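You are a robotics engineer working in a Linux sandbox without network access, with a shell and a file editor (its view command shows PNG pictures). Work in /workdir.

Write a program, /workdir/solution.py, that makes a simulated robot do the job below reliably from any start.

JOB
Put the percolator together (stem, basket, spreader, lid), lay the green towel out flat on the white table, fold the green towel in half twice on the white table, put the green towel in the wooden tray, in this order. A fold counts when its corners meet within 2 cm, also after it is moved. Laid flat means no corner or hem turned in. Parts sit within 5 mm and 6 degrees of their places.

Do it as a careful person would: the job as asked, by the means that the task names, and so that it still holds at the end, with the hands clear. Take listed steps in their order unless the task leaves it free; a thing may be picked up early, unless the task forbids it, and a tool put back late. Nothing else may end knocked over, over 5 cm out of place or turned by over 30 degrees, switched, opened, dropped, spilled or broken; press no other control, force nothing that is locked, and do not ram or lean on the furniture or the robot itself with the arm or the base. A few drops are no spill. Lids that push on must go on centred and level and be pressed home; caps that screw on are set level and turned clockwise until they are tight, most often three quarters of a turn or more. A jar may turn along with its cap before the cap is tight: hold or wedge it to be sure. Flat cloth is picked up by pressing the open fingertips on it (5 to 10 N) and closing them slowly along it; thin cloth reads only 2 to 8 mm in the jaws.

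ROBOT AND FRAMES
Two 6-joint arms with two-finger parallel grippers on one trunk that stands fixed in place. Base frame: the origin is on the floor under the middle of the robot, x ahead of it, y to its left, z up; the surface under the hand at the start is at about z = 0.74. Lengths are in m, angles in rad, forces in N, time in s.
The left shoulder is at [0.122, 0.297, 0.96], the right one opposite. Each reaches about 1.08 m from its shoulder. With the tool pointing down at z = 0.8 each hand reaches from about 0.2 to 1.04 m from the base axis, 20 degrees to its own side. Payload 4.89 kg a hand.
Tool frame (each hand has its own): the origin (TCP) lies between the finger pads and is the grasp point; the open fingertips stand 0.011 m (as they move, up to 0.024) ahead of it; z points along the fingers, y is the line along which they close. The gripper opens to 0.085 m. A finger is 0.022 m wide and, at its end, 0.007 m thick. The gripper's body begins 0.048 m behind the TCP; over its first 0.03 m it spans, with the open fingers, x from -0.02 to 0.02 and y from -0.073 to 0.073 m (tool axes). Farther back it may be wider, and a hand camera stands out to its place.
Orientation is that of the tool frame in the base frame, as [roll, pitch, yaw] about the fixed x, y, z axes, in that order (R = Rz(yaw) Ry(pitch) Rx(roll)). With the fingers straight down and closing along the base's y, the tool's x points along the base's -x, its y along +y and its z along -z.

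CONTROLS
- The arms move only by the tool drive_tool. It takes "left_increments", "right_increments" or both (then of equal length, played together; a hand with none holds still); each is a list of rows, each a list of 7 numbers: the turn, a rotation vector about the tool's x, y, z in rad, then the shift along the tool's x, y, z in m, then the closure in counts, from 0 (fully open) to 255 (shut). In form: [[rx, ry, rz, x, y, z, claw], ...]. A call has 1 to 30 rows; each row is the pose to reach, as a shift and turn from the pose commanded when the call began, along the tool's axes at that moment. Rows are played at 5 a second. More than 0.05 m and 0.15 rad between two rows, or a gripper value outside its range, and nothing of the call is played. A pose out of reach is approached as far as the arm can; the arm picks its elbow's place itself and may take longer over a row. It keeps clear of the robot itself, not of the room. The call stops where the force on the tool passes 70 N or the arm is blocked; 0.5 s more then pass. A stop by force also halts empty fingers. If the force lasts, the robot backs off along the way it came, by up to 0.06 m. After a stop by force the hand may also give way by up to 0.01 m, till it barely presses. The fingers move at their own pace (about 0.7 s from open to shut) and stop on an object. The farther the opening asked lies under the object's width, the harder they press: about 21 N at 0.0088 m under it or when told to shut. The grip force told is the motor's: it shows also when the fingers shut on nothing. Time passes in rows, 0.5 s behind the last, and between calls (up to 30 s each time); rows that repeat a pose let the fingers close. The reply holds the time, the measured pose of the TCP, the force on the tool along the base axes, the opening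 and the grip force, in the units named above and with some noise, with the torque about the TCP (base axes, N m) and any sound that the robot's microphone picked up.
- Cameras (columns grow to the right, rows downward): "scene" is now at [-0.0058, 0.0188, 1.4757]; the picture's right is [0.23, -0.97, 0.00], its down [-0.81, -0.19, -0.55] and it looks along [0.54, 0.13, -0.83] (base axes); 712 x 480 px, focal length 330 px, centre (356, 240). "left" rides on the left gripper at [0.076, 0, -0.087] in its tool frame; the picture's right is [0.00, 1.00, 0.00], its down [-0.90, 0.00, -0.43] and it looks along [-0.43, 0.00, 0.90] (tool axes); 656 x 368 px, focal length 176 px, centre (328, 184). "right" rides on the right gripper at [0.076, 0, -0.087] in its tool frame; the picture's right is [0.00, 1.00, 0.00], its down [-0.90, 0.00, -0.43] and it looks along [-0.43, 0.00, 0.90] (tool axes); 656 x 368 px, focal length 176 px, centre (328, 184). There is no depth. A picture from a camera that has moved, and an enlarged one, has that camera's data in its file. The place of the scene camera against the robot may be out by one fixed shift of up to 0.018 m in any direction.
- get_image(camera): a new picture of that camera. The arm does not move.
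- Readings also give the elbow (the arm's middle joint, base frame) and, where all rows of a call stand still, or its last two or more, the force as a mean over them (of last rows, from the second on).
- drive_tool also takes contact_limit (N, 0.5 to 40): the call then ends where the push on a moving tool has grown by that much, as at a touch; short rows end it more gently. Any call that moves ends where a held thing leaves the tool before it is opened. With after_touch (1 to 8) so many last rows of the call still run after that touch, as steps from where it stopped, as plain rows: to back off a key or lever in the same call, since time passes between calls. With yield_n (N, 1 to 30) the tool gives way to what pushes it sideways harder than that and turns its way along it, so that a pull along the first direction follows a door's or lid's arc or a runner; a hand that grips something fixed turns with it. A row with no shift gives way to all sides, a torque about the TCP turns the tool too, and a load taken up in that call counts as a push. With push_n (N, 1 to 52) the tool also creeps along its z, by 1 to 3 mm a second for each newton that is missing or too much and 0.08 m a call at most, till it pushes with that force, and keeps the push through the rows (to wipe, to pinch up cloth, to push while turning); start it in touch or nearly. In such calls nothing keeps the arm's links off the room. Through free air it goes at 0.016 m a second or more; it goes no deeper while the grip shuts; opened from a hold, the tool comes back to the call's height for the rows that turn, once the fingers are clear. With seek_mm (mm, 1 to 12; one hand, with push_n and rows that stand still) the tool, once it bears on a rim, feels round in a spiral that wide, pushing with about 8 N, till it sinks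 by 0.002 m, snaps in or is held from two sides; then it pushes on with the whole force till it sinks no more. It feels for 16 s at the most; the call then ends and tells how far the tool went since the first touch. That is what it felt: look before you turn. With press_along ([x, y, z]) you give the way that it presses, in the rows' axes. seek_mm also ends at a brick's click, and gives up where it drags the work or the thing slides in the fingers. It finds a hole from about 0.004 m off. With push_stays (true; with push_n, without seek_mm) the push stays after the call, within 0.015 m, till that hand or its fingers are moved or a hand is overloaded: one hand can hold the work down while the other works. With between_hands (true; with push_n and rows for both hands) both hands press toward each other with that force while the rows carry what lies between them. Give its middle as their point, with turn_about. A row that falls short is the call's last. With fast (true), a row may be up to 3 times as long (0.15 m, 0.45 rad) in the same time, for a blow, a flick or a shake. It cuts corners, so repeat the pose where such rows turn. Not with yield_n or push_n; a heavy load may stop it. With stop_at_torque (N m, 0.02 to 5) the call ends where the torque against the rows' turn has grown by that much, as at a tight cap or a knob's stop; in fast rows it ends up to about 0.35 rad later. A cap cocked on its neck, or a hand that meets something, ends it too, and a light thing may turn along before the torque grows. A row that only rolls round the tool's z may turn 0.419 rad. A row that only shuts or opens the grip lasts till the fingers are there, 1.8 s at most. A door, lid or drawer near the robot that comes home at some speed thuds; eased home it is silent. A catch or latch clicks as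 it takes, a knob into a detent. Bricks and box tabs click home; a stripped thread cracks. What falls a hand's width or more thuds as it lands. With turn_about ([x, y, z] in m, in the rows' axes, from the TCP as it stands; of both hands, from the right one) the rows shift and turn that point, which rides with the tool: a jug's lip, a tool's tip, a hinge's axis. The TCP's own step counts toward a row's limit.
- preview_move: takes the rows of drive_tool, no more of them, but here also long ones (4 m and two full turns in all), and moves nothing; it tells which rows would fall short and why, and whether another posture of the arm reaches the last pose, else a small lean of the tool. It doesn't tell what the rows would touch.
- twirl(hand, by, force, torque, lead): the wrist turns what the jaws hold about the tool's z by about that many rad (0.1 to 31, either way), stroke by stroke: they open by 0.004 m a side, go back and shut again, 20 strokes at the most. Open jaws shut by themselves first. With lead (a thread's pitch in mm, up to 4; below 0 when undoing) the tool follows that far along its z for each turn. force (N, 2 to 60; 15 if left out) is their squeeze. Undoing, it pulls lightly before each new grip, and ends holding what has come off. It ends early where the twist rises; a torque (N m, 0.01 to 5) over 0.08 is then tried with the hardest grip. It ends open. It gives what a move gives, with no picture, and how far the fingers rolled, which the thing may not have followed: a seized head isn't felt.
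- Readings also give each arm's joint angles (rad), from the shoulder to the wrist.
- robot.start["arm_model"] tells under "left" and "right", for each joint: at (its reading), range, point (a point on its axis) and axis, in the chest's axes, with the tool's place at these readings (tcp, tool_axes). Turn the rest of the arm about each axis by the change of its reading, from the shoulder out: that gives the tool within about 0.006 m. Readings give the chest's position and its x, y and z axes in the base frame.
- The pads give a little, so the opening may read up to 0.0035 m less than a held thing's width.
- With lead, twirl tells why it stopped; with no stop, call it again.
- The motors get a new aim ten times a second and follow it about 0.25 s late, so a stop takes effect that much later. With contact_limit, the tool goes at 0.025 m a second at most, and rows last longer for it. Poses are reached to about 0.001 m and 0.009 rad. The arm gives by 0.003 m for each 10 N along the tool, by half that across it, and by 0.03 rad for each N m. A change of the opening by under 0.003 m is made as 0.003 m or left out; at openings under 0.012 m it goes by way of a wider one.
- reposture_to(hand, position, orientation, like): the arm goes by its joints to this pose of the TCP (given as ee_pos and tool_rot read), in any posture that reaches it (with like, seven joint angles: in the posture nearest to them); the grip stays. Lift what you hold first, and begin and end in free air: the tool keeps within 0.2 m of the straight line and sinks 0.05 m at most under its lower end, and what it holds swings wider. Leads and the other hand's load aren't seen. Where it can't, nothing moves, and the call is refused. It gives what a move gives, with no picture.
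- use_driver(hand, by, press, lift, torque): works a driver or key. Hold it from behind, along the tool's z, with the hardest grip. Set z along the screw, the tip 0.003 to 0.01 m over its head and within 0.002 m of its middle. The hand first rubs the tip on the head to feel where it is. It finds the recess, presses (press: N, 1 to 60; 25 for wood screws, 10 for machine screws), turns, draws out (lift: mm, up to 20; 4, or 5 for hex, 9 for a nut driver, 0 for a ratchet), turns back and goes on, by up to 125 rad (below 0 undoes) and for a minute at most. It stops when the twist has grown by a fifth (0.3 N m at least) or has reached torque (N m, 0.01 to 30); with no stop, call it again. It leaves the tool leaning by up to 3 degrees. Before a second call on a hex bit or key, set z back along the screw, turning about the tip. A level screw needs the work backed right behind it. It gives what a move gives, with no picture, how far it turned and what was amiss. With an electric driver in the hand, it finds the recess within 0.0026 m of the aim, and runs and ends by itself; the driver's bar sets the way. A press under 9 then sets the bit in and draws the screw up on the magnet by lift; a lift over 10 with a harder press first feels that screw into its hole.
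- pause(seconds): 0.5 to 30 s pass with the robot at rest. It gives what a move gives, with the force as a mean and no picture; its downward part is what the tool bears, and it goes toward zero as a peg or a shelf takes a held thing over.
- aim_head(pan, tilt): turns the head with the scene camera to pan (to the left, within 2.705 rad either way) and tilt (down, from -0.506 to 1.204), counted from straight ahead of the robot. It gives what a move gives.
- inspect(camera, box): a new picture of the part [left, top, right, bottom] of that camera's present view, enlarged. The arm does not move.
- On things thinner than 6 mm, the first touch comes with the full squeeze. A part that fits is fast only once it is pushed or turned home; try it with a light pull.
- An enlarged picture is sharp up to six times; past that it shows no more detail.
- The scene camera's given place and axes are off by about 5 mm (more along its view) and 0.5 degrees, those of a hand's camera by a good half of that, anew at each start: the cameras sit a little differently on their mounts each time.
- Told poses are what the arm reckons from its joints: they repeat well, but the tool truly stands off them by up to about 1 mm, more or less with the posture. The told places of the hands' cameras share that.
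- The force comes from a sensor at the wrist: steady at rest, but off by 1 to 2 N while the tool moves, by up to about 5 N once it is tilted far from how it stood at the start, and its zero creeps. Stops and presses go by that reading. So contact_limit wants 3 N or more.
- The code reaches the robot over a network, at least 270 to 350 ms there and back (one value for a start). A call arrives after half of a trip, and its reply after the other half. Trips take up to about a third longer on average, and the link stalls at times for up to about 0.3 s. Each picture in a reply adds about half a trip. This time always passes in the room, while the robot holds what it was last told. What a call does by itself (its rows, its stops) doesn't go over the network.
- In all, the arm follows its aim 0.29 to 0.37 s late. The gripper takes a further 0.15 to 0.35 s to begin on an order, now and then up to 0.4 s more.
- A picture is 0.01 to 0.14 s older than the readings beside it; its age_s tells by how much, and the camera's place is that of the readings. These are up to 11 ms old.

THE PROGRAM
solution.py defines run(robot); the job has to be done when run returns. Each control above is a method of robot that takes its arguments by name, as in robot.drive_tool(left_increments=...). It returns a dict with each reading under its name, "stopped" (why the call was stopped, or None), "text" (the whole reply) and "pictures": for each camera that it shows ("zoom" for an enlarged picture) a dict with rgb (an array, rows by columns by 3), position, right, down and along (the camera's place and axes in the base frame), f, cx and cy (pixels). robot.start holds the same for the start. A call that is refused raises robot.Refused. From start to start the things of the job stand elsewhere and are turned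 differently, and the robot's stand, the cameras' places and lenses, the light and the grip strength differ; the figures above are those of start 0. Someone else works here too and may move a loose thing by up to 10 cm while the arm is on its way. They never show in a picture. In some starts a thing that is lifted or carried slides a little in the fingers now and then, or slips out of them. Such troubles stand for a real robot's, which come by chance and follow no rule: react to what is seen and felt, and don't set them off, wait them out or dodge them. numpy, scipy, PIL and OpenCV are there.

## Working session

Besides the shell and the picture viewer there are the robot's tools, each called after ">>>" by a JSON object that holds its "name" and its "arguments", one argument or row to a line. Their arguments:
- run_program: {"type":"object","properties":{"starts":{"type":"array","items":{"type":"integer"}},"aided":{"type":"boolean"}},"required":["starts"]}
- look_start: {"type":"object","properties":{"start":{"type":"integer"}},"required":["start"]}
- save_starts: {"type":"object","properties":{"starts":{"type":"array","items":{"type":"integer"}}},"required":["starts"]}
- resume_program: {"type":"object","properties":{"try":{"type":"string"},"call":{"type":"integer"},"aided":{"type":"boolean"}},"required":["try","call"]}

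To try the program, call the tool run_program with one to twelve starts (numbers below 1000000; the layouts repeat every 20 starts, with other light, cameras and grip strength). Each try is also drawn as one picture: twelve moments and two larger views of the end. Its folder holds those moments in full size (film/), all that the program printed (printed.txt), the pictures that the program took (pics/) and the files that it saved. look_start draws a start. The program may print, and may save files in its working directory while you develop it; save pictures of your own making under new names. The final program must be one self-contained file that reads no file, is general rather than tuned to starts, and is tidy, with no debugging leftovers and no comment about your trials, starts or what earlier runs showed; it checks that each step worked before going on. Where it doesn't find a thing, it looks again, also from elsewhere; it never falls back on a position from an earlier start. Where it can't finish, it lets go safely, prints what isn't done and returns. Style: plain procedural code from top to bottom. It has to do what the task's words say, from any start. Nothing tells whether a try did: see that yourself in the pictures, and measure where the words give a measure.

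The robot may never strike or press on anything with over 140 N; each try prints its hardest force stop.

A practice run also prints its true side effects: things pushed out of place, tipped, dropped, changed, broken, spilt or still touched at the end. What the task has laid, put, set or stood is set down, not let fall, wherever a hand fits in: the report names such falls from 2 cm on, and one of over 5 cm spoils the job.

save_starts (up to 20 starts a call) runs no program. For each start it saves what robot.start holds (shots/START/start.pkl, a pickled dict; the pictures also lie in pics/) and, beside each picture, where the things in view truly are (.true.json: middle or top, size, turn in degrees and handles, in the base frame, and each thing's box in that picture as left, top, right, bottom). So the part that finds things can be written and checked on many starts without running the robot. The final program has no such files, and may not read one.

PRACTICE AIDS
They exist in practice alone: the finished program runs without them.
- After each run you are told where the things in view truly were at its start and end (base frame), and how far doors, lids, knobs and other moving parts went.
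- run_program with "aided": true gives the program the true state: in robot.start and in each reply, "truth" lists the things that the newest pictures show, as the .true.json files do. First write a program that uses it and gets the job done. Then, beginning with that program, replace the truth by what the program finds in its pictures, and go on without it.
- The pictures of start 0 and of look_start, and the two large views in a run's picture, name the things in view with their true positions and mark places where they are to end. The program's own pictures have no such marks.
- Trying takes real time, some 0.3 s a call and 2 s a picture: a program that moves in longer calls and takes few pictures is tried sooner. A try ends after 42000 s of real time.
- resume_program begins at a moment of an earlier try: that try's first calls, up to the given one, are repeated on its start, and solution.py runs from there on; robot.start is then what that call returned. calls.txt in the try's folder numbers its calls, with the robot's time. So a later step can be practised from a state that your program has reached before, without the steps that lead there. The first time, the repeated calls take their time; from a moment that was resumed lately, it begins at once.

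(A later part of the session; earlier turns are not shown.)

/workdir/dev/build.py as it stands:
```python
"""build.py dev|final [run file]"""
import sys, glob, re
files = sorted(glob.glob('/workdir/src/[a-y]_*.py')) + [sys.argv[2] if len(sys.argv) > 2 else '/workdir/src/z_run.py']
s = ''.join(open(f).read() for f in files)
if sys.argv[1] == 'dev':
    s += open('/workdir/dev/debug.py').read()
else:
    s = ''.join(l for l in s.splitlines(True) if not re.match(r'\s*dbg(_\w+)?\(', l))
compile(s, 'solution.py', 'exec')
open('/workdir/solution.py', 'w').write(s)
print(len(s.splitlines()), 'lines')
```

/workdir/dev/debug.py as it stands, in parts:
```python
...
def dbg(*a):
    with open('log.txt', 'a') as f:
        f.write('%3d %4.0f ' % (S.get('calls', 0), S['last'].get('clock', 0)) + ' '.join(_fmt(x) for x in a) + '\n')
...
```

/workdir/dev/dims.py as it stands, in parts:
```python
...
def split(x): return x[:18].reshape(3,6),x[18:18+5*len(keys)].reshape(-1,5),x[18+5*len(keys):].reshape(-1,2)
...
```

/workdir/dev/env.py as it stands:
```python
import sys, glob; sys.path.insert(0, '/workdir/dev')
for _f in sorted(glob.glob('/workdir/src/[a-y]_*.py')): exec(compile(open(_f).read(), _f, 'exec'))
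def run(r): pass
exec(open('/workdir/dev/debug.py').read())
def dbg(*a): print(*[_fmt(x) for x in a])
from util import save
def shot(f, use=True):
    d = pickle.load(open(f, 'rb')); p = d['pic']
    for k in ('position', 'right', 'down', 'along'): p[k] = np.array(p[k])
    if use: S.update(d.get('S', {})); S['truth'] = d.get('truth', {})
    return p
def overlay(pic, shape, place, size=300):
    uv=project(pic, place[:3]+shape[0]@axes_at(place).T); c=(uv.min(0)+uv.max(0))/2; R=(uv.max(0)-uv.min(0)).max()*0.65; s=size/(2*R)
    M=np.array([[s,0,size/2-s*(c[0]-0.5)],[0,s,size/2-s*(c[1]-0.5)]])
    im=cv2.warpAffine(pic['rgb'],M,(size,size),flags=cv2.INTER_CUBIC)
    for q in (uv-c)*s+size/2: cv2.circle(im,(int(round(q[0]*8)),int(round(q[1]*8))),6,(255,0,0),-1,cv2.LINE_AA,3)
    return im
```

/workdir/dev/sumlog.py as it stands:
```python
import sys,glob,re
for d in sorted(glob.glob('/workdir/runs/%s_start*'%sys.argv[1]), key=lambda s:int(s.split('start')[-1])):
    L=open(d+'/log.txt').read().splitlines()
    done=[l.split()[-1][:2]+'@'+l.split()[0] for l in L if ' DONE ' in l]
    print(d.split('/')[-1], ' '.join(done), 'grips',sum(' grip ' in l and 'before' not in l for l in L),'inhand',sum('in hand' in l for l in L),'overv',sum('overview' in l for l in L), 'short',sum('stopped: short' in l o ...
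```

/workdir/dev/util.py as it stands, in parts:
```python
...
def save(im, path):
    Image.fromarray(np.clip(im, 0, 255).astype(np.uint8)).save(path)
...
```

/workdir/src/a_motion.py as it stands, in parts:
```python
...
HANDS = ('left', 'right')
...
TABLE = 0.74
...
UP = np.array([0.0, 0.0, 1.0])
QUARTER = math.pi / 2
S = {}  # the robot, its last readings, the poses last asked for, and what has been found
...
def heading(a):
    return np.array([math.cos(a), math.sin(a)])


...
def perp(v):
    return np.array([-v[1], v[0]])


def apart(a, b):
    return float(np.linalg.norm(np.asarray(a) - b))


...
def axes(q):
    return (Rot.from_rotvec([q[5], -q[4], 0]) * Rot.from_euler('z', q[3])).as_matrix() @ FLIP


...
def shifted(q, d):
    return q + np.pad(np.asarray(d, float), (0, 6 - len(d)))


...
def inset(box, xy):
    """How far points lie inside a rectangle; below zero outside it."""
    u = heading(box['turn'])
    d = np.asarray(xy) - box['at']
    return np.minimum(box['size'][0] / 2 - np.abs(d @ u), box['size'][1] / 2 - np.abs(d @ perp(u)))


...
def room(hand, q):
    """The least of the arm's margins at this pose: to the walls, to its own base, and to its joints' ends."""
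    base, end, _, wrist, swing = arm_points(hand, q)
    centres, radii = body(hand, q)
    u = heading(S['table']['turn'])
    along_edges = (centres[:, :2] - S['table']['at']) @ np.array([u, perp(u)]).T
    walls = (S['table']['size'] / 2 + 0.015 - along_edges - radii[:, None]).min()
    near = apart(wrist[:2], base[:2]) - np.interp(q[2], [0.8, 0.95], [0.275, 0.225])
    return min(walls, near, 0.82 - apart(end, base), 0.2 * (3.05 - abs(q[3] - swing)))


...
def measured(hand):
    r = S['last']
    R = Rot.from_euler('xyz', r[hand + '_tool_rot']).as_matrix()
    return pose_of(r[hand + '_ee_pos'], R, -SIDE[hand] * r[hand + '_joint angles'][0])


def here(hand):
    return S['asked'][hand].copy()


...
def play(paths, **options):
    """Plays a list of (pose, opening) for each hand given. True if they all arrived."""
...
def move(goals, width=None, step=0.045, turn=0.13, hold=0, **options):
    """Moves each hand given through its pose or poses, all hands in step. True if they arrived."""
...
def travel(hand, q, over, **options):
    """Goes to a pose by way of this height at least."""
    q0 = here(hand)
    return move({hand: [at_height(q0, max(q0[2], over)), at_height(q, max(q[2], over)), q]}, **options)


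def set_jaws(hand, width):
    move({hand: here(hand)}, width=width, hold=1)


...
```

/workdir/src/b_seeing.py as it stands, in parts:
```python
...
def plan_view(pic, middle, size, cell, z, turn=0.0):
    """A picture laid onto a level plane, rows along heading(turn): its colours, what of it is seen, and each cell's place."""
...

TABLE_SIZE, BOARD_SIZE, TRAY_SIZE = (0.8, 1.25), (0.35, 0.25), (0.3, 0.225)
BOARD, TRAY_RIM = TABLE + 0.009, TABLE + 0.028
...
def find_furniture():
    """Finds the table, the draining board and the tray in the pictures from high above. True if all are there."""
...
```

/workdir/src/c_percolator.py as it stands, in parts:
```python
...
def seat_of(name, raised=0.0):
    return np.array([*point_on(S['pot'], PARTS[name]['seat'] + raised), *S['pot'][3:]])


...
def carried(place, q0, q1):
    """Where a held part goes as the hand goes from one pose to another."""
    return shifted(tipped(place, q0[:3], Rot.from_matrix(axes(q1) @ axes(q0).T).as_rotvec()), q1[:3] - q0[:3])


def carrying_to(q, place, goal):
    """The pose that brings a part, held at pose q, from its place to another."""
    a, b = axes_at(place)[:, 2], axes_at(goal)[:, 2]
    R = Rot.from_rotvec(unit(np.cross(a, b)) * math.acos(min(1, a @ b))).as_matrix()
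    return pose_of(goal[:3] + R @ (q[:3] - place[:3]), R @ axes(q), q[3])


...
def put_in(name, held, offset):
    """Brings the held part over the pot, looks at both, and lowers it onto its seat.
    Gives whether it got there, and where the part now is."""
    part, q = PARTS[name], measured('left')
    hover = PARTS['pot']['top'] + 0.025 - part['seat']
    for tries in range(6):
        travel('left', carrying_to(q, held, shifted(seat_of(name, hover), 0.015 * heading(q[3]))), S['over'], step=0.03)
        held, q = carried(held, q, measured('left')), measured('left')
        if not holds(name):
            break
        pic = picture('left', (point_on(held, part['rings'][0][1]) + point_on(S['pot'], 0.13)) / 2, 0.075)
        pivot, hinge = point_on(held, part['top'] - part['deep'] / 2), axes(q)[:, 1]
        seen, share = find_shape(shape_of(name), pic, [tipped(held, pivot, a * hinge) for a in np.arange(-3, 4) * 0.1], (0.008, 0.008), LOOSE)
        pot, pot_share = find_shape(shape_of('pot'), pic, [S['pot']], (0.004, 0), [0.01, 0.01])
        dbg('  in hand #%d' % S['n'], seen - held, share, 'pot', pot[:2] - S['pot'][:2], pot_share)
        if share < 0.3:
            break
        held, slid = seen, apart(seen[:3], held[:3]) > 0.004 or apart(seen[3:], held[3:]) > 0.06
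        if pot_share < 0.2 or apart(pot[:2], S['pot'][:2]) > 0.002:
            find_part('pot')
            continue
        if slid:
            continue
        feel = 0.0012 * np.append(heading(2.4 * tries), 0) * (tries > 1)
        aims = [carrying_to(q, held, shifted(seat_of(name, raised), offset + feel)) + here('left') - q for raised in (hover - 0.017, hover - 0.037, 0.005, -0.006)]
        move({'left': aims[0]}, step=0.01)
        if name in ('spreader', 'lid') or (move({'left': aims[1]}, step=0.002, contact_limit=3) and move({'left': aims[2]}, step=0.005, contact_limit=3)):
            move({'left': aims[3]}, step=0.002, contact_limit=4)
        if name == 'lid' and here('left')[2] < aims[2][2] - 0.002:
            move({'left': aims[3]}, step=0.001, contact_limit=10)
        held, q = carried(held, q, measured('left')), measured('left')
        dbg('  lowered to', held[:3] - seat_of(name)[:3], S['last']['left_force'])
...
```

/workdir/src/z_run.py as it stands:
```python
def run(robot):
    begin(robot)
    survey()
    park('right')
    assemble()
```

```bash
cd /workdir && python3 dev/sumlog.py 043; grep -h furniture runs/043_start*/log.txt | sed 's/\[[0-9. -]*\] [0-9.-]* err//g' | cut -c1-150 | paste - - | cut -c10-230; sed -n '/DONE basket/,$p' runs/043_start23/log.txt | cut -c1-150 | grep -v overview | head -50
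```

```text
043_start21 st@56 ba@77 sp@96 li@116 grips 4 inhand 4 overv 5 short 0 | 116  217 real time 199 | []
043_start22 st@56 ba@77 sp@96 li@116 grips 4 inhand 4 overv 5 short 0 | 116  229 real time 209 | []
043_start23 st@56 ba@77 sp@100 li@169 grips 5 inhand 12 overv 5 short 0 | 169  318 real time 318 | []
043_start24 st@56 ba@77 sp@96 li@116 grips 4 inhand 4 overv 5 short 0 | 116  234 real time 213 | []
043_start27 st@56 ba@77 sp@98 li@118 grips 4 inhand 5 overv 5 short 0 | 118  234 real time 217 | []
043_start28 st@56 ba@77 sp@96 li@120 grips 4 inhand 5 overv 5 short 0 | 120  231 real time 214 | []
043_start31 st@56 ba@77 sp@98 li@118 grips 4 inhand 4 overv 5 short 0 | 118  246 real time 219 | []
043_start32 st@65 ba@86 sp@111 li@131 grips 5 inhand 5 overv 5 short 0 | 131  257 real time 233 | []
furniture (table 0.382  [-8. 42.]) (board 0.612  ?) (tray 0.929  [5. 7.])	 34   59 furniture (table 0.393  [-8. 33.]) (board 0.615  [-2.  3.]) (tray 0.936  [1. 5.])
furniture (table 0.429  [-8. 13.]) (board 0.600  ?) (tray 0.938  [-1.  2.])	 34   61 furniture (table 0.433  [-8.  8.]) (board 0.618  [-2.  2.]) (tray 0.947  [-1.  1.])
furniture (table 0.333  [-8.  3.]) (board 0.564  ?) (tray 0.921  [2. 2.])	 34   62 furniture (table 0.351  [-8. -3.]) (board 0.572  [-2. -0.]) (tray 0.936  [-2.  0.])
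furniture (table 0.357  [-13.  -2.]) (board 0.605  ?) (tray 0.887  [-1.  1.])	 34   64 furniture (table 0.355  [-8. -7.]) (board 0.608  [-2. -2.]) (tray 0.916  [0. 0.])
furniture (table 0.439  [-8. -7.]) (board 0.600  ?) (tray 0.933  [-2.  2.])	 34   63 furniture (table 0.396  [-8. -7.]) (board 0.602  [-2. -1.]) (tray 0.941  [2. 2.])
furniture (table 0.387  [-12.  -3.]) (board 0.604  ?) (tray 0.953  [-2.  6.])	 34   61 furniture (table 0.365  [-12.  -8.]) (board 0.599  [-2. -1.]) (tray 0.950  [-2.  1.])
furniture (table 0.489  [-8.  3.]) (board 0.638  ?) (tray 0.917  [-1.  6.])	 34   64 furniture (table 0.483  [-8. -7.]) (board 0.636  [-2. -2.]) (tray 0.937  [-1.  0.])
furniture (table 0.439  [-8. -2.]) (board 0.631  ?) (tray 0.938  [-3.  5.])	 34   59 furniture (table 0.423  [-8. -7.]) (board 0.656  [-2. -2.]) (tray 0.933  [2. 0.])
 77  154 DONE basket
 79  158   seen spreader #28 [ 0.4255  0.7065  0.7502 -0.0168  0.0059] 0.904 err [ 0.4 -0.5  1.2] tilt 1.0/0
 81  162   seen spreader #29 [0.4241 0.7065 0.751  0.0066 0.0042] 0.793 err [-0.9 -0.4  2. ] tilt 0.4/0
 81  162   grip spreader -1.571 0.000 0.000 0.026
 83  166   before the grip spreader #30 [0.4248 0.7071 0.7506 0.     0.    ] 0.585 err [-0.2  0.1  1.6] tilt 0.0/0
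 89  178   in hand #31 [-0.0004  0.0005 -0.0003 -0.0034  0.0039  0.    ] 0.711 pot [ 0.0007 -0.0004] 0.431
 91  183   stopped: stopped in row 9 (left hand): the force on the tool changed by as much as was asked; the commanded pose now li
 91  183   lowered to [-0.001  -0.0001  0.0227] (-0.200 0.100 -0.700)
 93  185   in hand #32 [-0.0002  0.0002 -0.      0.0001 -0.0059  0.    ] 0.696 pot [ 0.0007 -0.0003] 0.457
 95  192   stopped: stopped in row 19 (left hand): the force on the tool changed by as much as was asked; the commanded pose now l
 95  192   lowered to [-0.0013 -0.0007  0.0013] (-0.400 0.600 0.800)
100  199   seated spreader #33 [ 0.6338  0.5333  0.8534  0.0026 -0.0176] 0.733 err [-0.2 -0.9  0.4] tilt 1.0/0
100  199     offset [-0.0017 -0.0014  0.0004] hub 0.490 pot [ 0.0007 -0.0002] 0.793
100  199 DONE spreader
102  202   seen lid #34 [ 0.4678  0.4964  0.7499 -0.0018 -0.0023] 0.866 err [-0.2 -0.6  1.4] tilt 0.2/0
104  205   seen lid #35 [ 0.4677  0.4966  0.75   -0.0026  0.0009] 0.858 err [-0.3 -0.4  1.5] tilt 0.2/0
104  205   grip lid -1.571 0.000 0.000 0.140
106  209   before the grip lid #36 [0.4678 0.4964 0.75   0.     0.    ] 0.806 err [-0.2 -0.6  1.5] tilt 0.0/0
112  221   in hand #37 [-0.0003 -0.0003  0.0005 -0.0011 -0.0005  0.    ] 0.493 pot [ 0.0008 -0.0005] 0.431
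114  225   stopped: stopped in row 7 (left hand): the force on the tool changed by as much as was asked; the commanded pose now li
114  225   lowered to [ 0.0004 -0.0001  0.0077] (-1.300 -0.900 -1.200)
116  227   in hand #38 [ 0.0001  0.001  -0.0001 -0.0029 -0.0333  0.    ] 0.485 pot [ 0.0009 -0.0005] 0.362
118  231   stopped: stopped in row 7 (left hand): the force on the tool changed by as much as was asked; the commanded pose now li
118  231   lowered to [ 0.0004 -0.0002  0.0061] (-0.100 -1.400 -1.900)
120  233   in hand #39 [-0.0001  0.0019 -0.0001  0.007  -0.0521  0.    ] 0.455 pot [0.0008 0.0004] 0.383
122  238   stopped: stopped in row 7 (left hand): the force on the tool changed by as much as was asked; the commanded pose now li
122  238   lowered to [ 0.0001 -0.0001  0.007 ] (-1.200 0.100 -1.400)
124  240   in hand #40 [-0.0001 -0.0014 -0.0002  0.0087  0.0356  0.    ] 0.537 pot [0.0008 0.0003] 0.404
126  244   stopped: stopped in row 8 (left hand): the force on the tool changed by as much as was asked; the commanded pose now li
126  244   lowered to [ 0.0009 -0.0001  0.0049] (-0.200 -1.400 0.100)
128  246   in hand #41 [-0.      0.0018  0.0001 -0.005  -0.0634  0.    ] 0.433 pot [0.001  0.0011] 0.383
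130  248   in hand #42 [-0.0001 -0.0004  0.0001  0.0031  0.0022  0.    ] 0.455 pot [0.001 0.001] 0.404
132  253   stopped: stopped in row 6 (left hand): the force on the tool changed by as much as was asked; the commanded pose now li
132  253   lowered to [ 0.0002 -0.0011  0.0075] (-0.700 0.300 -1.500)
134  260   stopped: stopped in row 12 (left hand): the force on the tool changed by as much as was asked; the commanded pose now l
139  268   seen pot #43 [0.6353 0.5351 0.7489 0.0007 0.0074] 0.840 err [-1.1 -0.4 -0.1] tilt 0.4/0
141  271   seen pot #44 [ 0.6358  0.5362  0.749  -0.0034 -0.0006] 0.840 err [-0.9  0.2  0. ] tilt 0.2/0
143  274   seated lid #45 [0.6348 0.5361 0.8682 0.0164 0.0067] 0.657 err [166.1  38.2 119.7] tilt 1.0/0
143  274     offset [-0.0006  0.     -0.0038] hub 0.111 pot [-0.0001  0.    ] 0.819
145  276   seated lid #46 [0.6362 0.5364 0.8683 0.0042 0.0072] 0.724 err [167.3  38.5 119.8] tilt 0.5/0
145  276     offset [ 0.0008  0.0003 -0.0036] hub 0.139 pot [0.0001 0.0002] 0.872
147  278   seen lid #47 [ 0.4683  0.4976  0.7501 -0.0001 -0.0009] 0.881 err [-0.7 -0.4  1.6] tilt 0.0/0
149  282   seen lid #48 [ 0.4682  0.4977  0.75   -0.0008 -0.0002] 0.888 err [-0.9 -0.3  1.5] tilt 0.0/0
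149  282   grip lid -1.571 0.000 0.000 0.141
151  285   before the grip lid #49 [0.4684 0.4975 0.7501 0.     0.    ] 0.799 err [-0.6 -0.5  1.6] tilt 0.0/0
157  298   in hand #50 [-0.0005 -0.0006  0.     -0.001   0.0093  0.    ] 0.493 pot [ 0.0004 -0.0002] 0.378
159  302   stopped: stopped in row 7 (left hand): the force on the tool changed by as much as was asked; the commanded pose now li
159  302   lowered to [-0.0008  0.0003  0.0076] (0.400 -0.300 0.200)
161  304   in hand #51 [-0.0004  0.0005  0.0006  0.0059 -0.0208  0.    ] 0.485 pot [ 0.0003 -0.0003] 0.404
163  309   stopped: stopped in row 10 (left hand): the force on the tool changed by as much as was asked; the commanded pose now l
```

```bash
cd /workdir && grep -n "in hand\|lowered\|seen pot\|stopped\|DONE" runs/043_start32/log.txt | cut -c1-165 | head -30
```

```text
29: 56  104   in hand #24 [-0.0006 -0.0002 -0.0016  0.0026  0.013   0.    ] 0.875 pot [ 0.0002 -0.    ] 0.537
30: 60  116   stopped: stopped in row 5 (left hand): the force on the tool changed by as much as was asked; the commanded pose now li
31: 60  116   lowered to [-0.      0.0006  0.0003] (0.100 0.300 0.200)
34: 65  123 DONE stem
39: 77  148   in hand #29 [ 0.0004  0.001  -0.0002  0.0023 -0.016   0.    ] 0.512 pot [ 0.0005 -0.0002] 0.612
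40: 81  158   stopped: stopped in row 5 (left hand): the force on the tool changed by as much as was asked; the commanded pose now li
41: 81  158   lowered to [-0.      0.0004  0.    ] (0.800 0.500 0.800)
44: 86  169 DONE basket
49: 98  193   in hand #34 [-0.0011 -0.0008  0.0013  0.0025 -0.0049  0.    ] 0.570 pot [-0.0028 -0.0005] 0.559
50:100  198   seen pot #35 [0.5317 0.3824 0.7485 0.0021 0.0132] 0.888 err [-0.7 -0.7 -0.5] tilt 0.8/0
51:102  201   seen pot #36 [0.5322 0.3834 0.7491 0.0002 0.0035] 0.947 err [-0.3 -0.4  0.1] tilt 0.2/0
52:104  206   in hand #37 [ 0.0007  0.0003 -0.0001  0.0035  0.0042  0.    ] 0.593 pot [0.0005 0.    ] 0.574
53:106  213   stopped: stopped in row 19 (left hand): the force on the tool changed by as much as was asked; the commanded pose now l
54:106  213   lowered to [ 0.0002 -0.0011  0.0008] (0.300 0.100 0.700)
57:111  222 DONE spreader
62:123  243   in hand #42 [-0.0008  0.0003 -0.0002  0.0017  0.0045  0.    ] 0.582 pot [ 0.0003 -0.0002] 0.426
63:125  248   stopped: stopped in row 10 (left hand): the force on the tool changed by as much as was asked; the commanded pose now l
64:126  250   stopped: stopped in row 6 (left hand): the force on the tool changed by as much as was asked; the commanded pose now li
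65:126  250   lowered to [-0.     -0.      0.0008] (0.400 -0.100 0.600)
68:131  257 DONE lid
```

```bash
cd /workdir && sed -n 19,28p runs/043_start32/log.txt | cut -c1-150; sed -n 35,38p runs/043_start32/log.txt | cut -c1-150;  sed -n 42,48p runs/043_start32/log.txt | cut -c1-150
cat > /tmp/r.py <<'E'


def run(robot):
    S.update(robot=robot, last=robot.start, mount={h: np.zeros(6) for h in HANDS})
    S['asked'] = {h: measured(h) for h in HANDS}
    S['width'] = {'left': 0, 'right': 0.085}
    dbg(measured('left'))
    play({'left': [(here('left'), 0)] * 5}, push_n=10, seek_mm=3)
    dbg(measured('left'), S['last']['text'][:700])
    set_jaws('left', 0.04)
    move({'left': shifted(here('left'), [0, 0, 0.05])})
    robot.get_image(camera='left')
E
python3 dev/build.py dev /tmp/r.py
```

```text
 34   59 calibrated left [-0.0013  0.0048  0.      0.      0.      0.0012 -0.0011 -0.0004 -0.0092  0.002  -0.0002  0.0002] 0.303
 34   59 furniture (table 0.423 [0.6675 0.0375] 0.000 err [-8. -7.]) (board 0.656 [0.4735 0.4435] 0.000 err [-2. -2.]) (tray 0.933 [ 0.4855 -0.3525] -
 37   71   seen stem #18 [0.6114 0.52   0.7483 0.0067 0.0062] 0.909 err [ 0.8 -0.7 -0.7] tilt 0.5/0
 39   74   seen stem #19 [ 0.6111  0.5203  0.7495  0.0051 -0.0038] 0.955 err [ 0.4 -0.9  0.5] tilt 0.4/0
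 39   74   grip stem -1.571 0.110 0.110 0.034
 41   77   before the grip stem #20 [0.6073 0.5243 0.7489 0.     0.    ] 0.125 err [16.3 26.3 -0.1] tilt 0.0/0
 46   85   seen stem #21 [ 0.5922  0.4983  0.7504 -0.0011  0.0516] 0.761 err [1.1 3.5 1.3] tilt 3.0/0
 48   88   seen stem #22 [0.5908 0.4977 0.7496 0.0116 0.001 ] 0.955 err [ 0.5 -0.2  0.6] tilt 0.7/0
 48   88   grip stem -1.571 0.000 0.000 0.032
 50   92   before the grip stem #23 [0.5909 0.4979 0.75   0.     0.    ] 0.648 err [-0.1 -0.1  1. ] tilt 0.0/0
 67  126   seen basket #26 [ 0.4831  0.5776  0.7475 -0.0144  0.1848] 0.865 err [ 0.9 -0.7  0.1] tilt 10.5/11
 69  129   seen basket #27 [0.4824 0.5778 0.7481 0.0023 0.1884] 0.816 err [ 0.4 -0.5  0.7] tilt 10.7/11
 69  129   grip basket 1.309 -0.350 0.436 0.022
 71  136   before the grip basket #28 [ 0.4829  0.5779  0.7478 -0.006   0.1866] 0.652 err [ 0.8 -0.5  0.4] tilt 10.6/11
 86  169   seated basket #30 [0.5316 0.3829 0.8124 0.0021 0.0182] 0.807 err [-0.3 -0.7 -0.6] tilt 1.1/0
 86  169     offset [-0.0005 -0.001  -0.0006] hub 0.640 pot [-0.003  -0.0003] 0.798
 86  169 DONE basket
 88  172   seen spreader #31 [ 0.3145  0.5133  0.7482 -0.0129  0.0068] 0.941 err [ 0.4 -0.6 -0.8] tilt 0.8/0
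 90  175   seen spreader #32 [ 0.3145  0.5135  0.7489 -0.0017  0.0067] 0.970 err [ 0.5 -0.4 -0.1] tilt 0.4/0
 90  175   grip spreader 0.262 0.100 0.155 0.022
 92  181   before the grip spreader #33 [0.3149 0.5138 0.7486 0.     0.    ] 0.644 err [ 0.9 -0.2 -0.4] tilt 0.0/0
818 lines
```

>>> {"name": "resume_program", "arguments": {
  "try": "runs/043_start23",
  "call": 114,
  "aided": true
}}

```text
start 23: the program ran to its end; ended at 234 s after 4 calls; force stops 0; side effects: none; picture: runs/044_start23/film.png
truly, at the start (base frame, m): pump stem middle [0.713, 0.704, 0.811], turned 17.0 degrees; coffee basket middle [0.579, 0.681, 0.769], turned -165.0 degrees; spreader disc middle [0.425, 0.707, 0.757], turned 50.0 degrees; percolator lid middle [0.468, 0.497, 0.767], turned 98.0 degrees; green towel middle [0.641, 0.305, 0.757], its own corners [[0.618, 0.431, 0.741], [0.553, 0.334, 0.741], [0.721, 0.244, 0.741], [0.687, 0.423, 0.741]], 31% lying open; white table top [0.775, 0.195, 0.74], turned -90.0 degrees; linen tray top [0.643, -0.222, 0.745], turned -116.0 degrees; percolator pot middle [0.646, 0.535, 0.814], turned -90.0 degrees; draining board middle [0.575, 0.595, 0.744], turned -90.0 degrees
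truly, at the end (base frame, m): percolator lid middle [0.636, 0.535, 0.89], turned 98.0 degrees; green towel middle [0.641, 0.305, 0.757], its own corners [[0.618, 0.431, 0.741], [0.553, 0.334, 0.741], [0.721, 0.244, 0.741], [0.687, 0.423, 0.741]], 31% lying open; white table top [0.775, 0.195, 0.74], turned -90.0 degrees; linen tray top [0.643, -0.222, 0.745], turned -116.0 degrees; percolator pot middle [0.647, 0.535, 0.814], turned -90.0 degrees; draining board middle [0.575, 0.595, 0.744], turned -90.0 degrees; wooden tray middle [0.643, -0.222, 0.754], turned -116.0 degrees
```

```bash
cd /workdir && cat runs/044_start23/log.txt | cut -c1-400 | head -12
```

```text
  0  225 [ 0.6356  0.5355  0.9261 -1.5696 -0.0006 -0.002 ]
  1  230   stopped: stopped in row 5 (left hand): it sank and bears again, or is held from two sides; the commanded pose is now th
  1  230 [ 0.6356  0.5342  0.9194 -1.5706 -0.0066 -0.009 ] clock: 230.1
left_ee_pos: [0.6356, 0.5342, 0.9194]
left_tool_rot: [-3.135, 0.009, 1.571]
left_force: [0.0, 0.6, 0.2]
left_mean force: [-1.11, -0.82, 5.53]
left_wrist_torque: [-0.09, 0.01, 0.01]
left_gripper_width: 0.0256
left_grip_force: 31.0
left_joint angles: [-0.428, 0.326, 0.0, 1.78, 2.098, 1.566, -1.998]
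left_elbow: [0.1871, 0.4701, 1.3619]
```

```bash
cd /workdir && python3 - <<'E'
p='src/c_percolator.py'; s=open(p).read()
a=s.index("        feel = 0.0012"); b=s.index("        held, q = carried(held, q, measured('left')), measured('left')\n        dbg('  lowered")
s=s[:a]+'''        aims = [carrying_to(q, held, shifted(seat_of(name, raised), offset)) for raised in (hover - 0.017, hover - 0.037, 0.005, -0.006)]
        move({'left': aims[0]}, step=0.01)
        if name in ('spreader', 'lid') or (move({'left': aims[1]}, step=0.002, contact_limit=3) and move({'left': aims[2]}, step=0.005, contact_limit=3)):
            move({'left': aims[3]}, step=0.002, contact_limit=4)
        if name != 'stem' and here('left')[2] > aims[2][2] - 0.002:
            play({'left': [(here('left'), 0)] * 3}, push_n=10, seek_mm=3, press_along=[float(v) for v in -axes(here('left'))[2]])
        elif name == 'lid':
            move({'left': shifted(here('left'), -0.006 * UP)}, step=0.001, contact_limit=10)
'''+s[b:]
s=s.replace("    for tries in range(6):\n        travel('left', carrying_to(q, held","    for _ in range(5):\n        travel('left', carrying_to(q, held")
open(p,'w').write(s)
E
python3 - <<'E'
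exec(open('/workdir/dev/env.py').read())
ims=[]
for st in (21,22):
    pics=[shot('runs/043_start%d/shot%03d.pkl'%(st,n)) for n in (1,2)]
    shot('runs/043_start%d/shot020.pkl'%st)
    out=0;w=0
    for p in pics:
        rgb,seen,xy=plan_view(p,np.array([0.7,0.1]),(1.4,2.0),0.004,TABLE)
        wt=seen/(1+(np.linalg.norm(xy-p['position'][:2],axis=2)/0.5)**2)**6
        out=out+rgb*wt[...,None]; w=w+wt[...,None]
    im=np.ascontiguousarray(out/(w+1e-9))
    for box,col in ((S['table'],(255,0,0)),):
        u=heading(box['turn'])
        P=np.array([box['at']+a*u*box['size'][0]/2+b*perp(u)*box['size'][1]/2 for a,b in ((1,1),(1,-1),(-1,-1),(-1,1))])
        cv2.polylines(im,[np.round((P-xy[0,0])/0.004)[:,::-1].astype(np.int32)],True,col,1)
    ims.append(im)
save(cv2.resize(np.hstack(ims),None,fx=1.4,fy=1.4),'/tmp/a.png')
E
```

```text
(no output)
```

View /tmp/a.png

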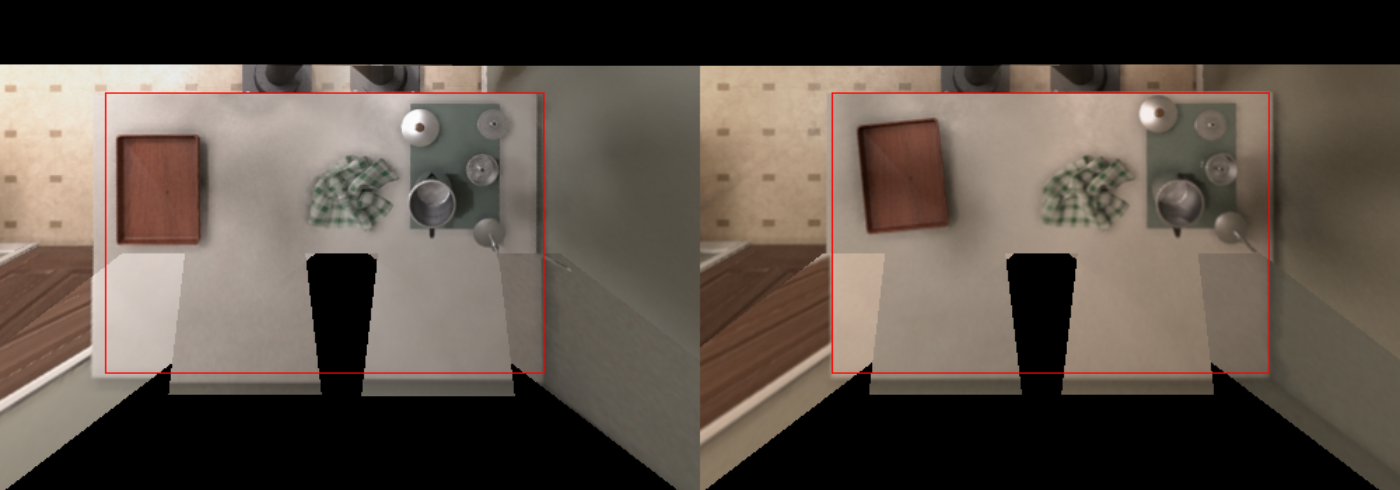

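```bash
cd /workdir && sed -i 's/TABLE_SIZE, BOARD_SIZE, TRAY_SIZE = (0.8, 1.25)/TABLE_SIZE, BOARD_SIZE, TRAY_SIZE = (0.82, 1.27)/' src/b_seeing.py && sed -i "s/S\['table'\]\['size'\] \/ 2 + 0.015 - along_edges/S['table']['size'] \/ 2 + 0.005 - along_edges/" src/a_motion.py && python3 - <<'E'
exec(open('/workdir/dev/env.py').read())
def dbg_furniture(): pass
for d in sorted(glob.glob('runs/043_*'))+sorted(glob.glob('runs/042_start[059]'))+['runs/042_start10']:
    S['survey']=[(h,shot(d+'/shot%03d.pkl'%n)) for h,n in zip(HANDS,(1,2))]
    t=S['truth']['white table']['top']
    S['mount']={h:np.zeros(6) for h in HANDS}
    find_furniture(); print(d[-8:], '%.2f'%S['table']['score'], np.round(1000*(S['table']['at']-t[:2])), round(S['table']['turn'],2), end=' | ')
E
```

```text
_start21 0.54 [2. 8.] 0.0 | _start22 0.56 [2. 8.] 0.0 | _start23 0.39 [2. 3.] 0.0 | _start24 0.37 [-3. -2.] 0.0 | _start27 0.57 [-3. -2.] 0.0 | _start28 0.41 [-2. -3.] 0.0 | _start31 0.56 [2. 3.] 0.0 | _start32 0.51 [2. 8.] 0.0 | 2_start0 0.52 [2. 3.] 0.0 | 2_start5 0.41 [-3.  3.] 0.0 | 2_start9 0.41 [-3.  3.] 0.0 | _start10 0.42 [2. 8.] 0.0 | 
```

```bash
cd /workdir && cat dev/test_corners.py; python3 - <<'E'
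exec(open('/workdir/dev/env.py').read())
out=[]
for f in sorted(glob.glob('runs/0[0-3]*/shot*.pkl')):
    if int(f[5:8])>36: continue
    try: p=shot(f)
    except Exception as e: continue
    t=S['truth'].get('green towel')
    if not t or p['position'][0]<0.1 or p['position'][2]<0.95: continue
    out.append('%s/%s h%.2f f%d o%.2f z%.2f'%(f[5:8],f[-7:-4],p['position'][2]-0.74,p['f'],t['lies_open'],t['top_z']))
print('; '.join(out))
E
```

```text
import sys; sys.path.insert(0,'/workdir/dev')
exec(open('/workdir/dev/base.py').read())
from util import shot, save
exec(open('/workdir/dev/cloth.py').read())
def on_bare_table(xy):
    x,y=xy[...,0]-TC[0],xy[...,1]-TC[1]
    return (abs(x)<0.395)&(abs(y)<0.62)&~((x<-0.015)&(y>0.268))
def draw(f, least=0.1, half=0.27):
    global TC
    p,t=shot(f); TC=t['white table'].get('top') or t['white table']['centre']
    C=np.array(t['green towel']['own_corners']); mid=np.array(t['green towel']['centre'][:2])
    t0=time.time()
    g,k,xy=greenness([p],mid,2*half)
    cs=find_corners(g,k,xy,least)
    print(f[-28:], '%.1fs'%(time.time()-t0), [(round(c['score'],2),''.join('WG'[int(x)] for x in c['green']),int(np.linalg.norm(C[:,:2]-c['at'],axis=1).argmin()),int(1000*np.linalg.norm(C[:,:2]-c['at'],axis=1).min())) for c in cs])
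    rgb=plan_view(p,mid,0,(2*half,2*half))[0]
    im=np.dstack([255*(1-g)]*3)*np.where(k,1,0.7)[...,None]
    im=np.ascontiguousarray(np.vstack([rgb*min(2,170/np.median(rgb[k])),im]))
    P=lambda q:(int((q[1]-xy[0,0,1])/CELL),int((q[0]-xy[0,0,0])/CELL))
    for c in C: cv2.circle(im,P(c),2,(0,0,255),-1)
    for c in cs:
        for h in c['hems']: cv2.line(im,P(c['at']),P(c['at']+0.04*h),(255,0,0),1)
        cv2.putText(im,'%.2f'%c['score'],P(c['at']),0,0.35,(255,255,0))
    return im
if __name__=='__main__':
    save(np.hstack([draw(f) for f in sys.argv[1:]]),'/workdir/tmp/a.png')
022/001 h0.45 f175 o0.97 z0.77; 023/001 h0.45 f175 o0.97 z0.77; 024/005 h0.35 f175 o0.46 z0.76; 025/001 h0.45 f175 o0.97 z0.77; 025/007 h0.35 f175 o0.50 z0.75; 026/001 h0.35 f175 o0.50 z0.75; 026/005 h0.27 f175 o0.27 z0.79; 027/001 h0.35 f175 o0.50 z0.75; 027/006 h0.27 f175 o0.28 z0.78; 028/001 h0.35 f175 o0.50 z0.75; 029/004 h0.27 f175 o0.28 z0.77; 030/001 h0.45 f175 o0.97 z0.77; 030/007 h0.30 f175 o0.50 z0.76; 031/003 h0.30 f175 o0.50 z0.75; 032/001 h0.30 f175 o0.50 z0.75; 032/005 h0.25 f175 o0.26 z0.76; 033/005 h0.27 f175 o0.19 z0.81; 034/005 h0.27 f175 o0.26 z0.76; 035/005 h0.27 f175 o0.25 z0.77; 036/001 h0.43 f323 o0.31 z0.81; 036/002 h0.30 f323 o0.31 z0.81; 036/003 h0.30 f323 o0.31 z0.81; 036/001 h0.43 f323 o0.31 z0.81; 036/002 h0.30 f323 o0.31 z0.81; 036/003 h0.30 f323 o0.31 z0.81; 036/001 h0.43 f323 o0.31 z0.81; 036/002 h0.30 f323 o0.31 z0.81; 036/003 h0.30 f323 o0.31 z0.81; 036/001 h0.43 f323 o0.31 z0.81; 036/002 h0.30 f323 o0.31 z0.81; 036/003 h0.30 f323 o0.31 z0.81
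```

```bash
cd /workdir && cat > src/d_cloth_seeing.py <<'E'


# ---------------------------------------------------------------- seeing the towel
# The towel is checked. Along two of its hems runs the edge of a green stripe; the other two are white.

LONG, SHORT, PERIOD, STRIPE = 0.445, 0.292, 0.0395, 0.016
FIRST_STRIPE = (-0.003, 0.02)  # from a green and from a white hem to the middle of the nearest stripe
CELL = 0.002


def clear_of_things(xy):
    """How far points lie inside the bare part of the table."""
    return np.minimum(inset(S['table'], xy), -np.maximum(inset(S['board'], xy), inset(S['tray'], xy)))


def dye_map(pics, middle, z=TABLE + 0.002):
    """A map of the towel's dye: 0 for white, about a third in a stripe, 1 where stripes cross."""
    dye, known = 0, 0
    for pic in pics:
        rgb, seen, xy = plan_view(pic, middle, (1.0, 1.0), CELL, z)
        seen &= (inset(S['table'], xy) > 0) & (inset(S['board'], xy) < -0.008)
        if seen.sum() < 100:
            continue
        r, g, b = np.log(cv2.GaussianBlur(rgb, (0, 0), 0.5) + 6).transpose(2, 0, 1)
        light = seen & (g > np.median(g[seen]) - 0.2) & (inset(S['tray'], xy) < -0.03)
        cast = [np.percentile((g - c)[light], 35) if light.any() else 0 for c in (r, b)]
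        dye = np.where(known, dye, seen * np.minimum(g - r - cast[0], 1.6 * (g - b - cast[1]) + 0.03))
        known = known | seen
    full = max(0.2, np.percentile(dye[dye > 0.08], 92)) if np.any(dye > 0.08) else 1.0
    return {'dye': np.clip((dye - 0.03) / (full - 0.03) + 0 * xy[..., 0], 0, 1).astype(np.float32), 'known': known | (xy[..., 0] > 9), 'xy': xy}


def weave(a, b, firsts):
    """The dye at distances a and b inside two hems."""
    sa, sb = [np.clip((STRIPE / 2 - np.abs((t - first + PERIOD / 2) % PERIOD - PERIOD / 2)) / 0.004 + 0.5, 0, 1) for t, first in zip((a, b), firsts)]
    return (0.33 * (sa + sb) + 0.34 * sa * sb).astype(np.float32)


def find_corners(cloth, least=0.2):
    """Corners that lie open on the table, best first. Their hems run toward 'turn' and a quarter turn left of it."""
    inner, band = 24, 14
    rows, cols = np.nonzero(cloth['dye'] > 0.5)
    if len(rows) < 20:
        return []
    middle = np.array([cols.min() + cols.max(), rows.min() + rows.max()]) / 2
    n = int(2 * np.hypot(cols - middle[0], rows - middle[1]).max()) + 2 * (inner + band)
    t = (np.arange(inner) + 0.5) * CELL
    models = [weave(t[:, None], t[None], (a, b)) for a in FIRST_STRIPE for b in FIRST_STRIPE]
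    beside = np.zeros((inner + band, inner + band), np.float32)
    beside[:band - 2, 4:-3] = 1
    doubt = (cloth['dye'] + 0.03 * ~cloth['known']).astype(np.float32)
    found = []
    for turn in np.radians(np.arange(0, 360, 4)):
        c, s = heading(turn)
        M = np.array([[c, s, 0], [-s, c, 0]])
        M[:, 2] = middle - M[:, :2] @ [n / 2, n / 2]
        dye, outside = [cv2.warpAffine(m, M, (n, n), flags=cv2.INTER_LINEAR | cv2.WARP_INVERSE_MAP) for m in (cloth['dye'], doubt)]
        spill = np.maximum(*[cv2.matchTemplate(outside, k / k.sum(), cv2.TM_CCORR) for k in (beside, beside.T.copy())])
        fit = np.max([1 - cv2.matchTemplate(dye[band:, band:], m, cv2.TM_SQDIFF) / (m.var() * m.size) for m in models], 0)
        score = fit - 7 * spill
        for _ in range(4):
            _, best, _, (col, row) = cv2.minMaxLoc(score)
            if best > least:
                at = cloth['xy'][0, 0] + CELL * (M @ [col + band - 0.5, row + band - 0.5, 1])[::-1]
                found.append({'at': at, 'turn': turn, 'score': best, 'fit': fit[row, col]})
            cv2.circle(score, (col, row), 20, -1, -1)
    corners = []
    for corner in sorted(found, key=lambda c: -c['score']):
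        if all(apart(corner['at'], c['at']) > 0.04 for c in corners):
            corners.append(corner)
    return corners
E
cat > dev/test_corners.py <<'E'
exec(open('/workdir/dev/env.py').read())
def setup(f):
    S.clear(); p=shot(f); T=S['truth']
    if 'table' not in S:
        c=np.array(T['white table']['top'][:2]); S['table']=dict(at=c,turn=0,size=np.array(TABLE_SIZE)); S['board']=dict(at=c+[-0.2,0.4],turn=0,size=np.array(BOARD_SIZE)); S['tray']=dict(at=c+[-0.12,-0.4],turn=0,size=np.array(TRAY_SIZE))
    return p
def draw(f, least=-0.3, half=0.25, both=True):
    p=setup(f); t=S['truth'].get('green towel')
    C=np.array(t['own_corners']); mid=np.array(t['centre'][:2])
    t0=time.time()
    cl=dye_map([p],mid); cs=find_corners(cl,least)
    print(f[-24:-4], [('%.2f/%.2f'%(c['score'],c['fit']),int(np.linalg.norm(C[:,:2]-c['at'],axis=1).argmin()),int(1000*np.linalg.norm(C[:,:2]-c['at'],axis=1).min())) for c in cs[:6]])
    rgb,k,xy=plan_view(p,mid,(1.0,1.0),CELL,0.742)
    ims=[np.ascontiguousarray(rgb*min(2,170/np.median(rgb[k]))), np.ascontiguousarray(np.dstack([255*(1-cl['dye'])]*3)*np.where(cl['known'],1,0.7)[...,None])][:1+both]
    P=lambda q:(int(round((q[1]-xy[0,0,1])/CELL)),int(round((q[0]-xy[0,0,0])/CELL)))
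    for im in ims:
        for j,c in enumerate(C): cv2.circle(im,P(c),2,(0,0,255),-1)
        for c in cs:
            for h in (heading(c['turn']),heading(c['turn']+QUARTER)): cv2.line(im,P(c['at']),P(c['at']+0.04*h),(255,0,0),1)
            cv2.putText(im,'%.2f'%c['score'],P(c['at']),0,0.35,(255,0,255))
    n=int(half/CELL)
    return np.vstack([im[250-n:250+n,250-n:250+n] for im in ims])
if __name__=='__main__':
    save(np.hstack([draw(f) for f in sys.argv[1:]]),'/tmp/a.png')
E
python3 dev/test_corners.py runs/036_start0/shot001.pkl runs/036_start3/shot002.pkl runs/036_start8/shot003.pkl runs/036_start14/shot001.pkl runs/023_start0/shot001.pkl runs/031_start0/shot003.pkl
```

```text
s/036_start0/shot001 [('1.05/0.63', 2, 83), ('0.96/0.58', 2, 116), ('0.88/0.47', 1, 65), ('0.81/0.50', 0, 13), ('0.76/0.70', 2, 32), ('0.70/0.66', 2, 61)]
s/036_start3/shot002 [('1.07/0.69', 2, 114), ('1.07/0.79', 2, 77), ('0.91/0.52', 0, 67), ('0.86/0.51', 0, 11), ('0.75/0.33', 3, 8), ('0.72/0.79', 2, 66)]
s/036_start8/shot003 [('0.94/0.60', 1, 67), ('0.89/0.50', 0, 12), ('0.84/0.71', 2, 81), ('0.78/0.48', 1, 143), ('0.78/0.74', 2, 126), ('0.77/0.35', 3, 3)]
/036_start14/shot001 [('1.11/0.69', 2, 82), ('1.01/0.62', 2, 116), ('0.93/0.54', 0, 67), ('0.83/0.53', 0, 12), ('0.75/0.33', 3, 6), ('0.75/0.76', 2, 33)]
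s/023_start0/shot001 [('1.08/0.76', 2, 18), ('0.90/0.79', 3, 22), ('0.82/0.67', 0, 23), ('0.81/0.65', 1, 13), ('0.68/0.70', 1, 104), ('0.64/0.53', 2, 138)]
s/031_start0/shot003 [('1.17/0.82', 2, 212), ('1.12/0.77', 1, 209), ('0.85/0.76', 2, 53), ('0.82/0.61', 1, 36), ('0.70/0.49', 0, 55), ('0.68/0.48', 3, 57)]
```

View /tmp/a.png

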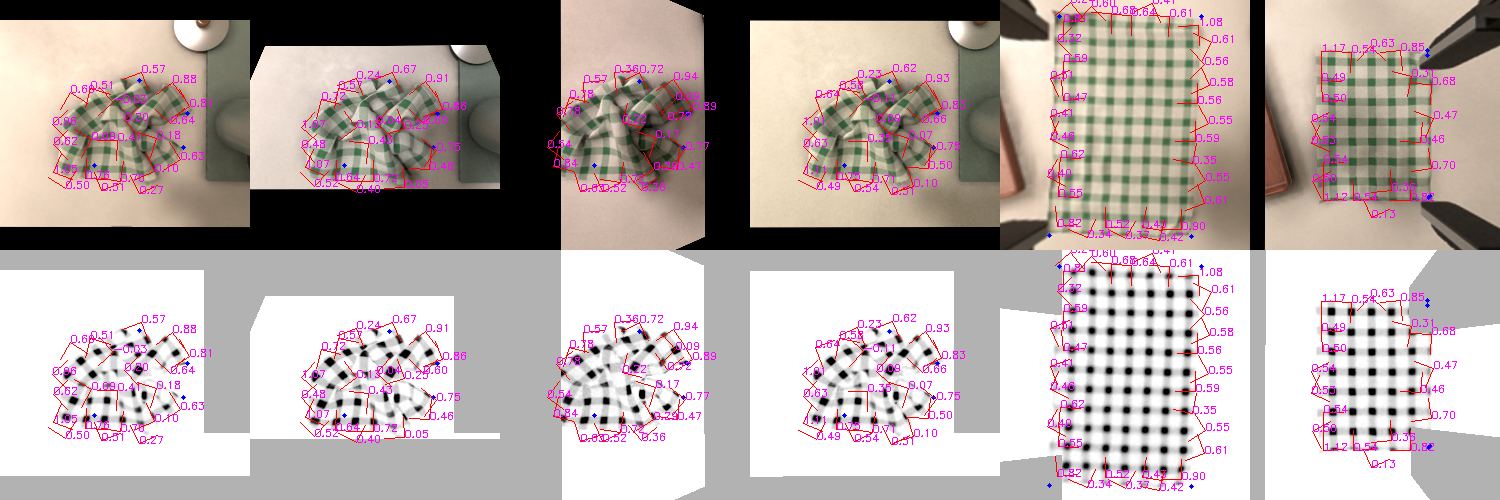

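```bash
cd /workdir && python3 - <<'E'
exec(open('/workdir/dev/test_corners.py').read().split("if __name__")[0])
ims=[]
for f in ['runs/036_start0/shot002.pkl','runs/036_start3/shot002.pkl','runs/036_start8/shot002.pkl','runs/036_start14/shot002.pkl']:
    p=setup(f); t=S['truth']['green towel']; mid=np.array(t['centre'][:2])
    rgb,seen,xy=plan_view(p,mid+[0.01,0],(0.28,0.32),0.001,0.742)
    r,g,b=np.log(cv2.GaussianBlur(rgb,(0,0),1.0)+6).transpose(2,0,1)
    a=(g-r); a-=np.median(a[seen][:3000]); c=(g-b); c-=np.median(c[seen][:3000])
    print([np.round(a[250,80:125:3],2), np.round(c[250,80:125:3],2)][0], np.round(a[:20,:20].std(),3)); print(np.round(a[232,80:125:3],2)); print(np.round(a[218,80:125:3],2)); print(np.round(c[218,80:125:3],2))
    ims.append(np.vstack([rgb*1.3,np.dstack([np.clip(200-a*1200,0,255)]*3),np.dstack([np.clip(200-c*1200,0,255)]*3)]))
save(np.hstack(ims),'/tmp/a.png')
E
```

```text
[0.   0.01 0.01 0.   0.   0.   0.01 0.   0.01 0.01 0.   0.   0.   0.   0.  ] 0.002
[0.09 0.08 0.05 0.03 0.03 0.02 0.02 0.03 0.03 0.04 0.07 0.11 0.1  0.1  0.09]
[0.47 0.48 0.47 0.21 0.1  0.1  0.1  0.1  0.1  0.09 0.15 0.4  0.52 0.53 0.53]
[0.27 0.26 0.26 0.13 0.07 0.07 0.07 0.07 0.07 0.07 0.09 0.23 0.27 0.29 0.28]
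[ 0.01  0.01  0.    0.    0.   -0.   -0.   -0.01 -0.01 -0.    0.    0.   -0.    0.   -0.  ] 0.003
[0.13 0.13 0.1  0.04 0.04 0.03 0.04 0.03 0.03 0.04 0.05 0.1  0.12 0.11 0.12]
[0.34 0.42 0.47 0.38 0.13 0.09 0.1  0.1  0.1  0.1  0.1  0.2  0.5  0.54 0.54]
[0.19 0.23 0.25 0.21 0.07 0.06 0.06 0.07 0.06 0.06 0.06 0.11 0.26 0.29 0.27]
[ 0.    0.01  0.01  0.    0.    0.01  0.    0.   -0.   -0.01 -0.01  0.01  0.    0.01  0.01] 0.003
[0.12 0.12 0.08 0.04 0.03 0.03 0.04 0.03 0.03 0.04 0.06 0.1  0.1  0.1  0.11]
[0.48 0.55 0.57 0.34 0.13 0.11 0.11 0.12 0.11 0.11 0.12 0.3  0.54 0.56 0.53]
[0.26 0.3  0.28 0.2  0.07 0.06 0.06 0.06 0.05 0.05 0.06 0.15 0.28 0.32 0.27]
[ 0.01  0.01  0.01  0.01  0.01  0.01  0.   -0.    0.    0.01  0.   -0.   -0.    0.    0.01] 0.002
[0.1  0.1  0.08 0.04 0.03 0.02 0.02 0.02 0.02 0.03 0.04 0.08 0.1  0.1  0.1 ]
[0.47 0.5  0.53 0.45 0.16 0.1  0.1  0.1  0.1  0.1  0.1  0.19 0.49 0.54 0.53]
[0.26 0.27 0.28 0.25 0.08 0.06 0.06 0.06 0.06 0.06 0.05 0.11 0.26 0.28 0.27]
```

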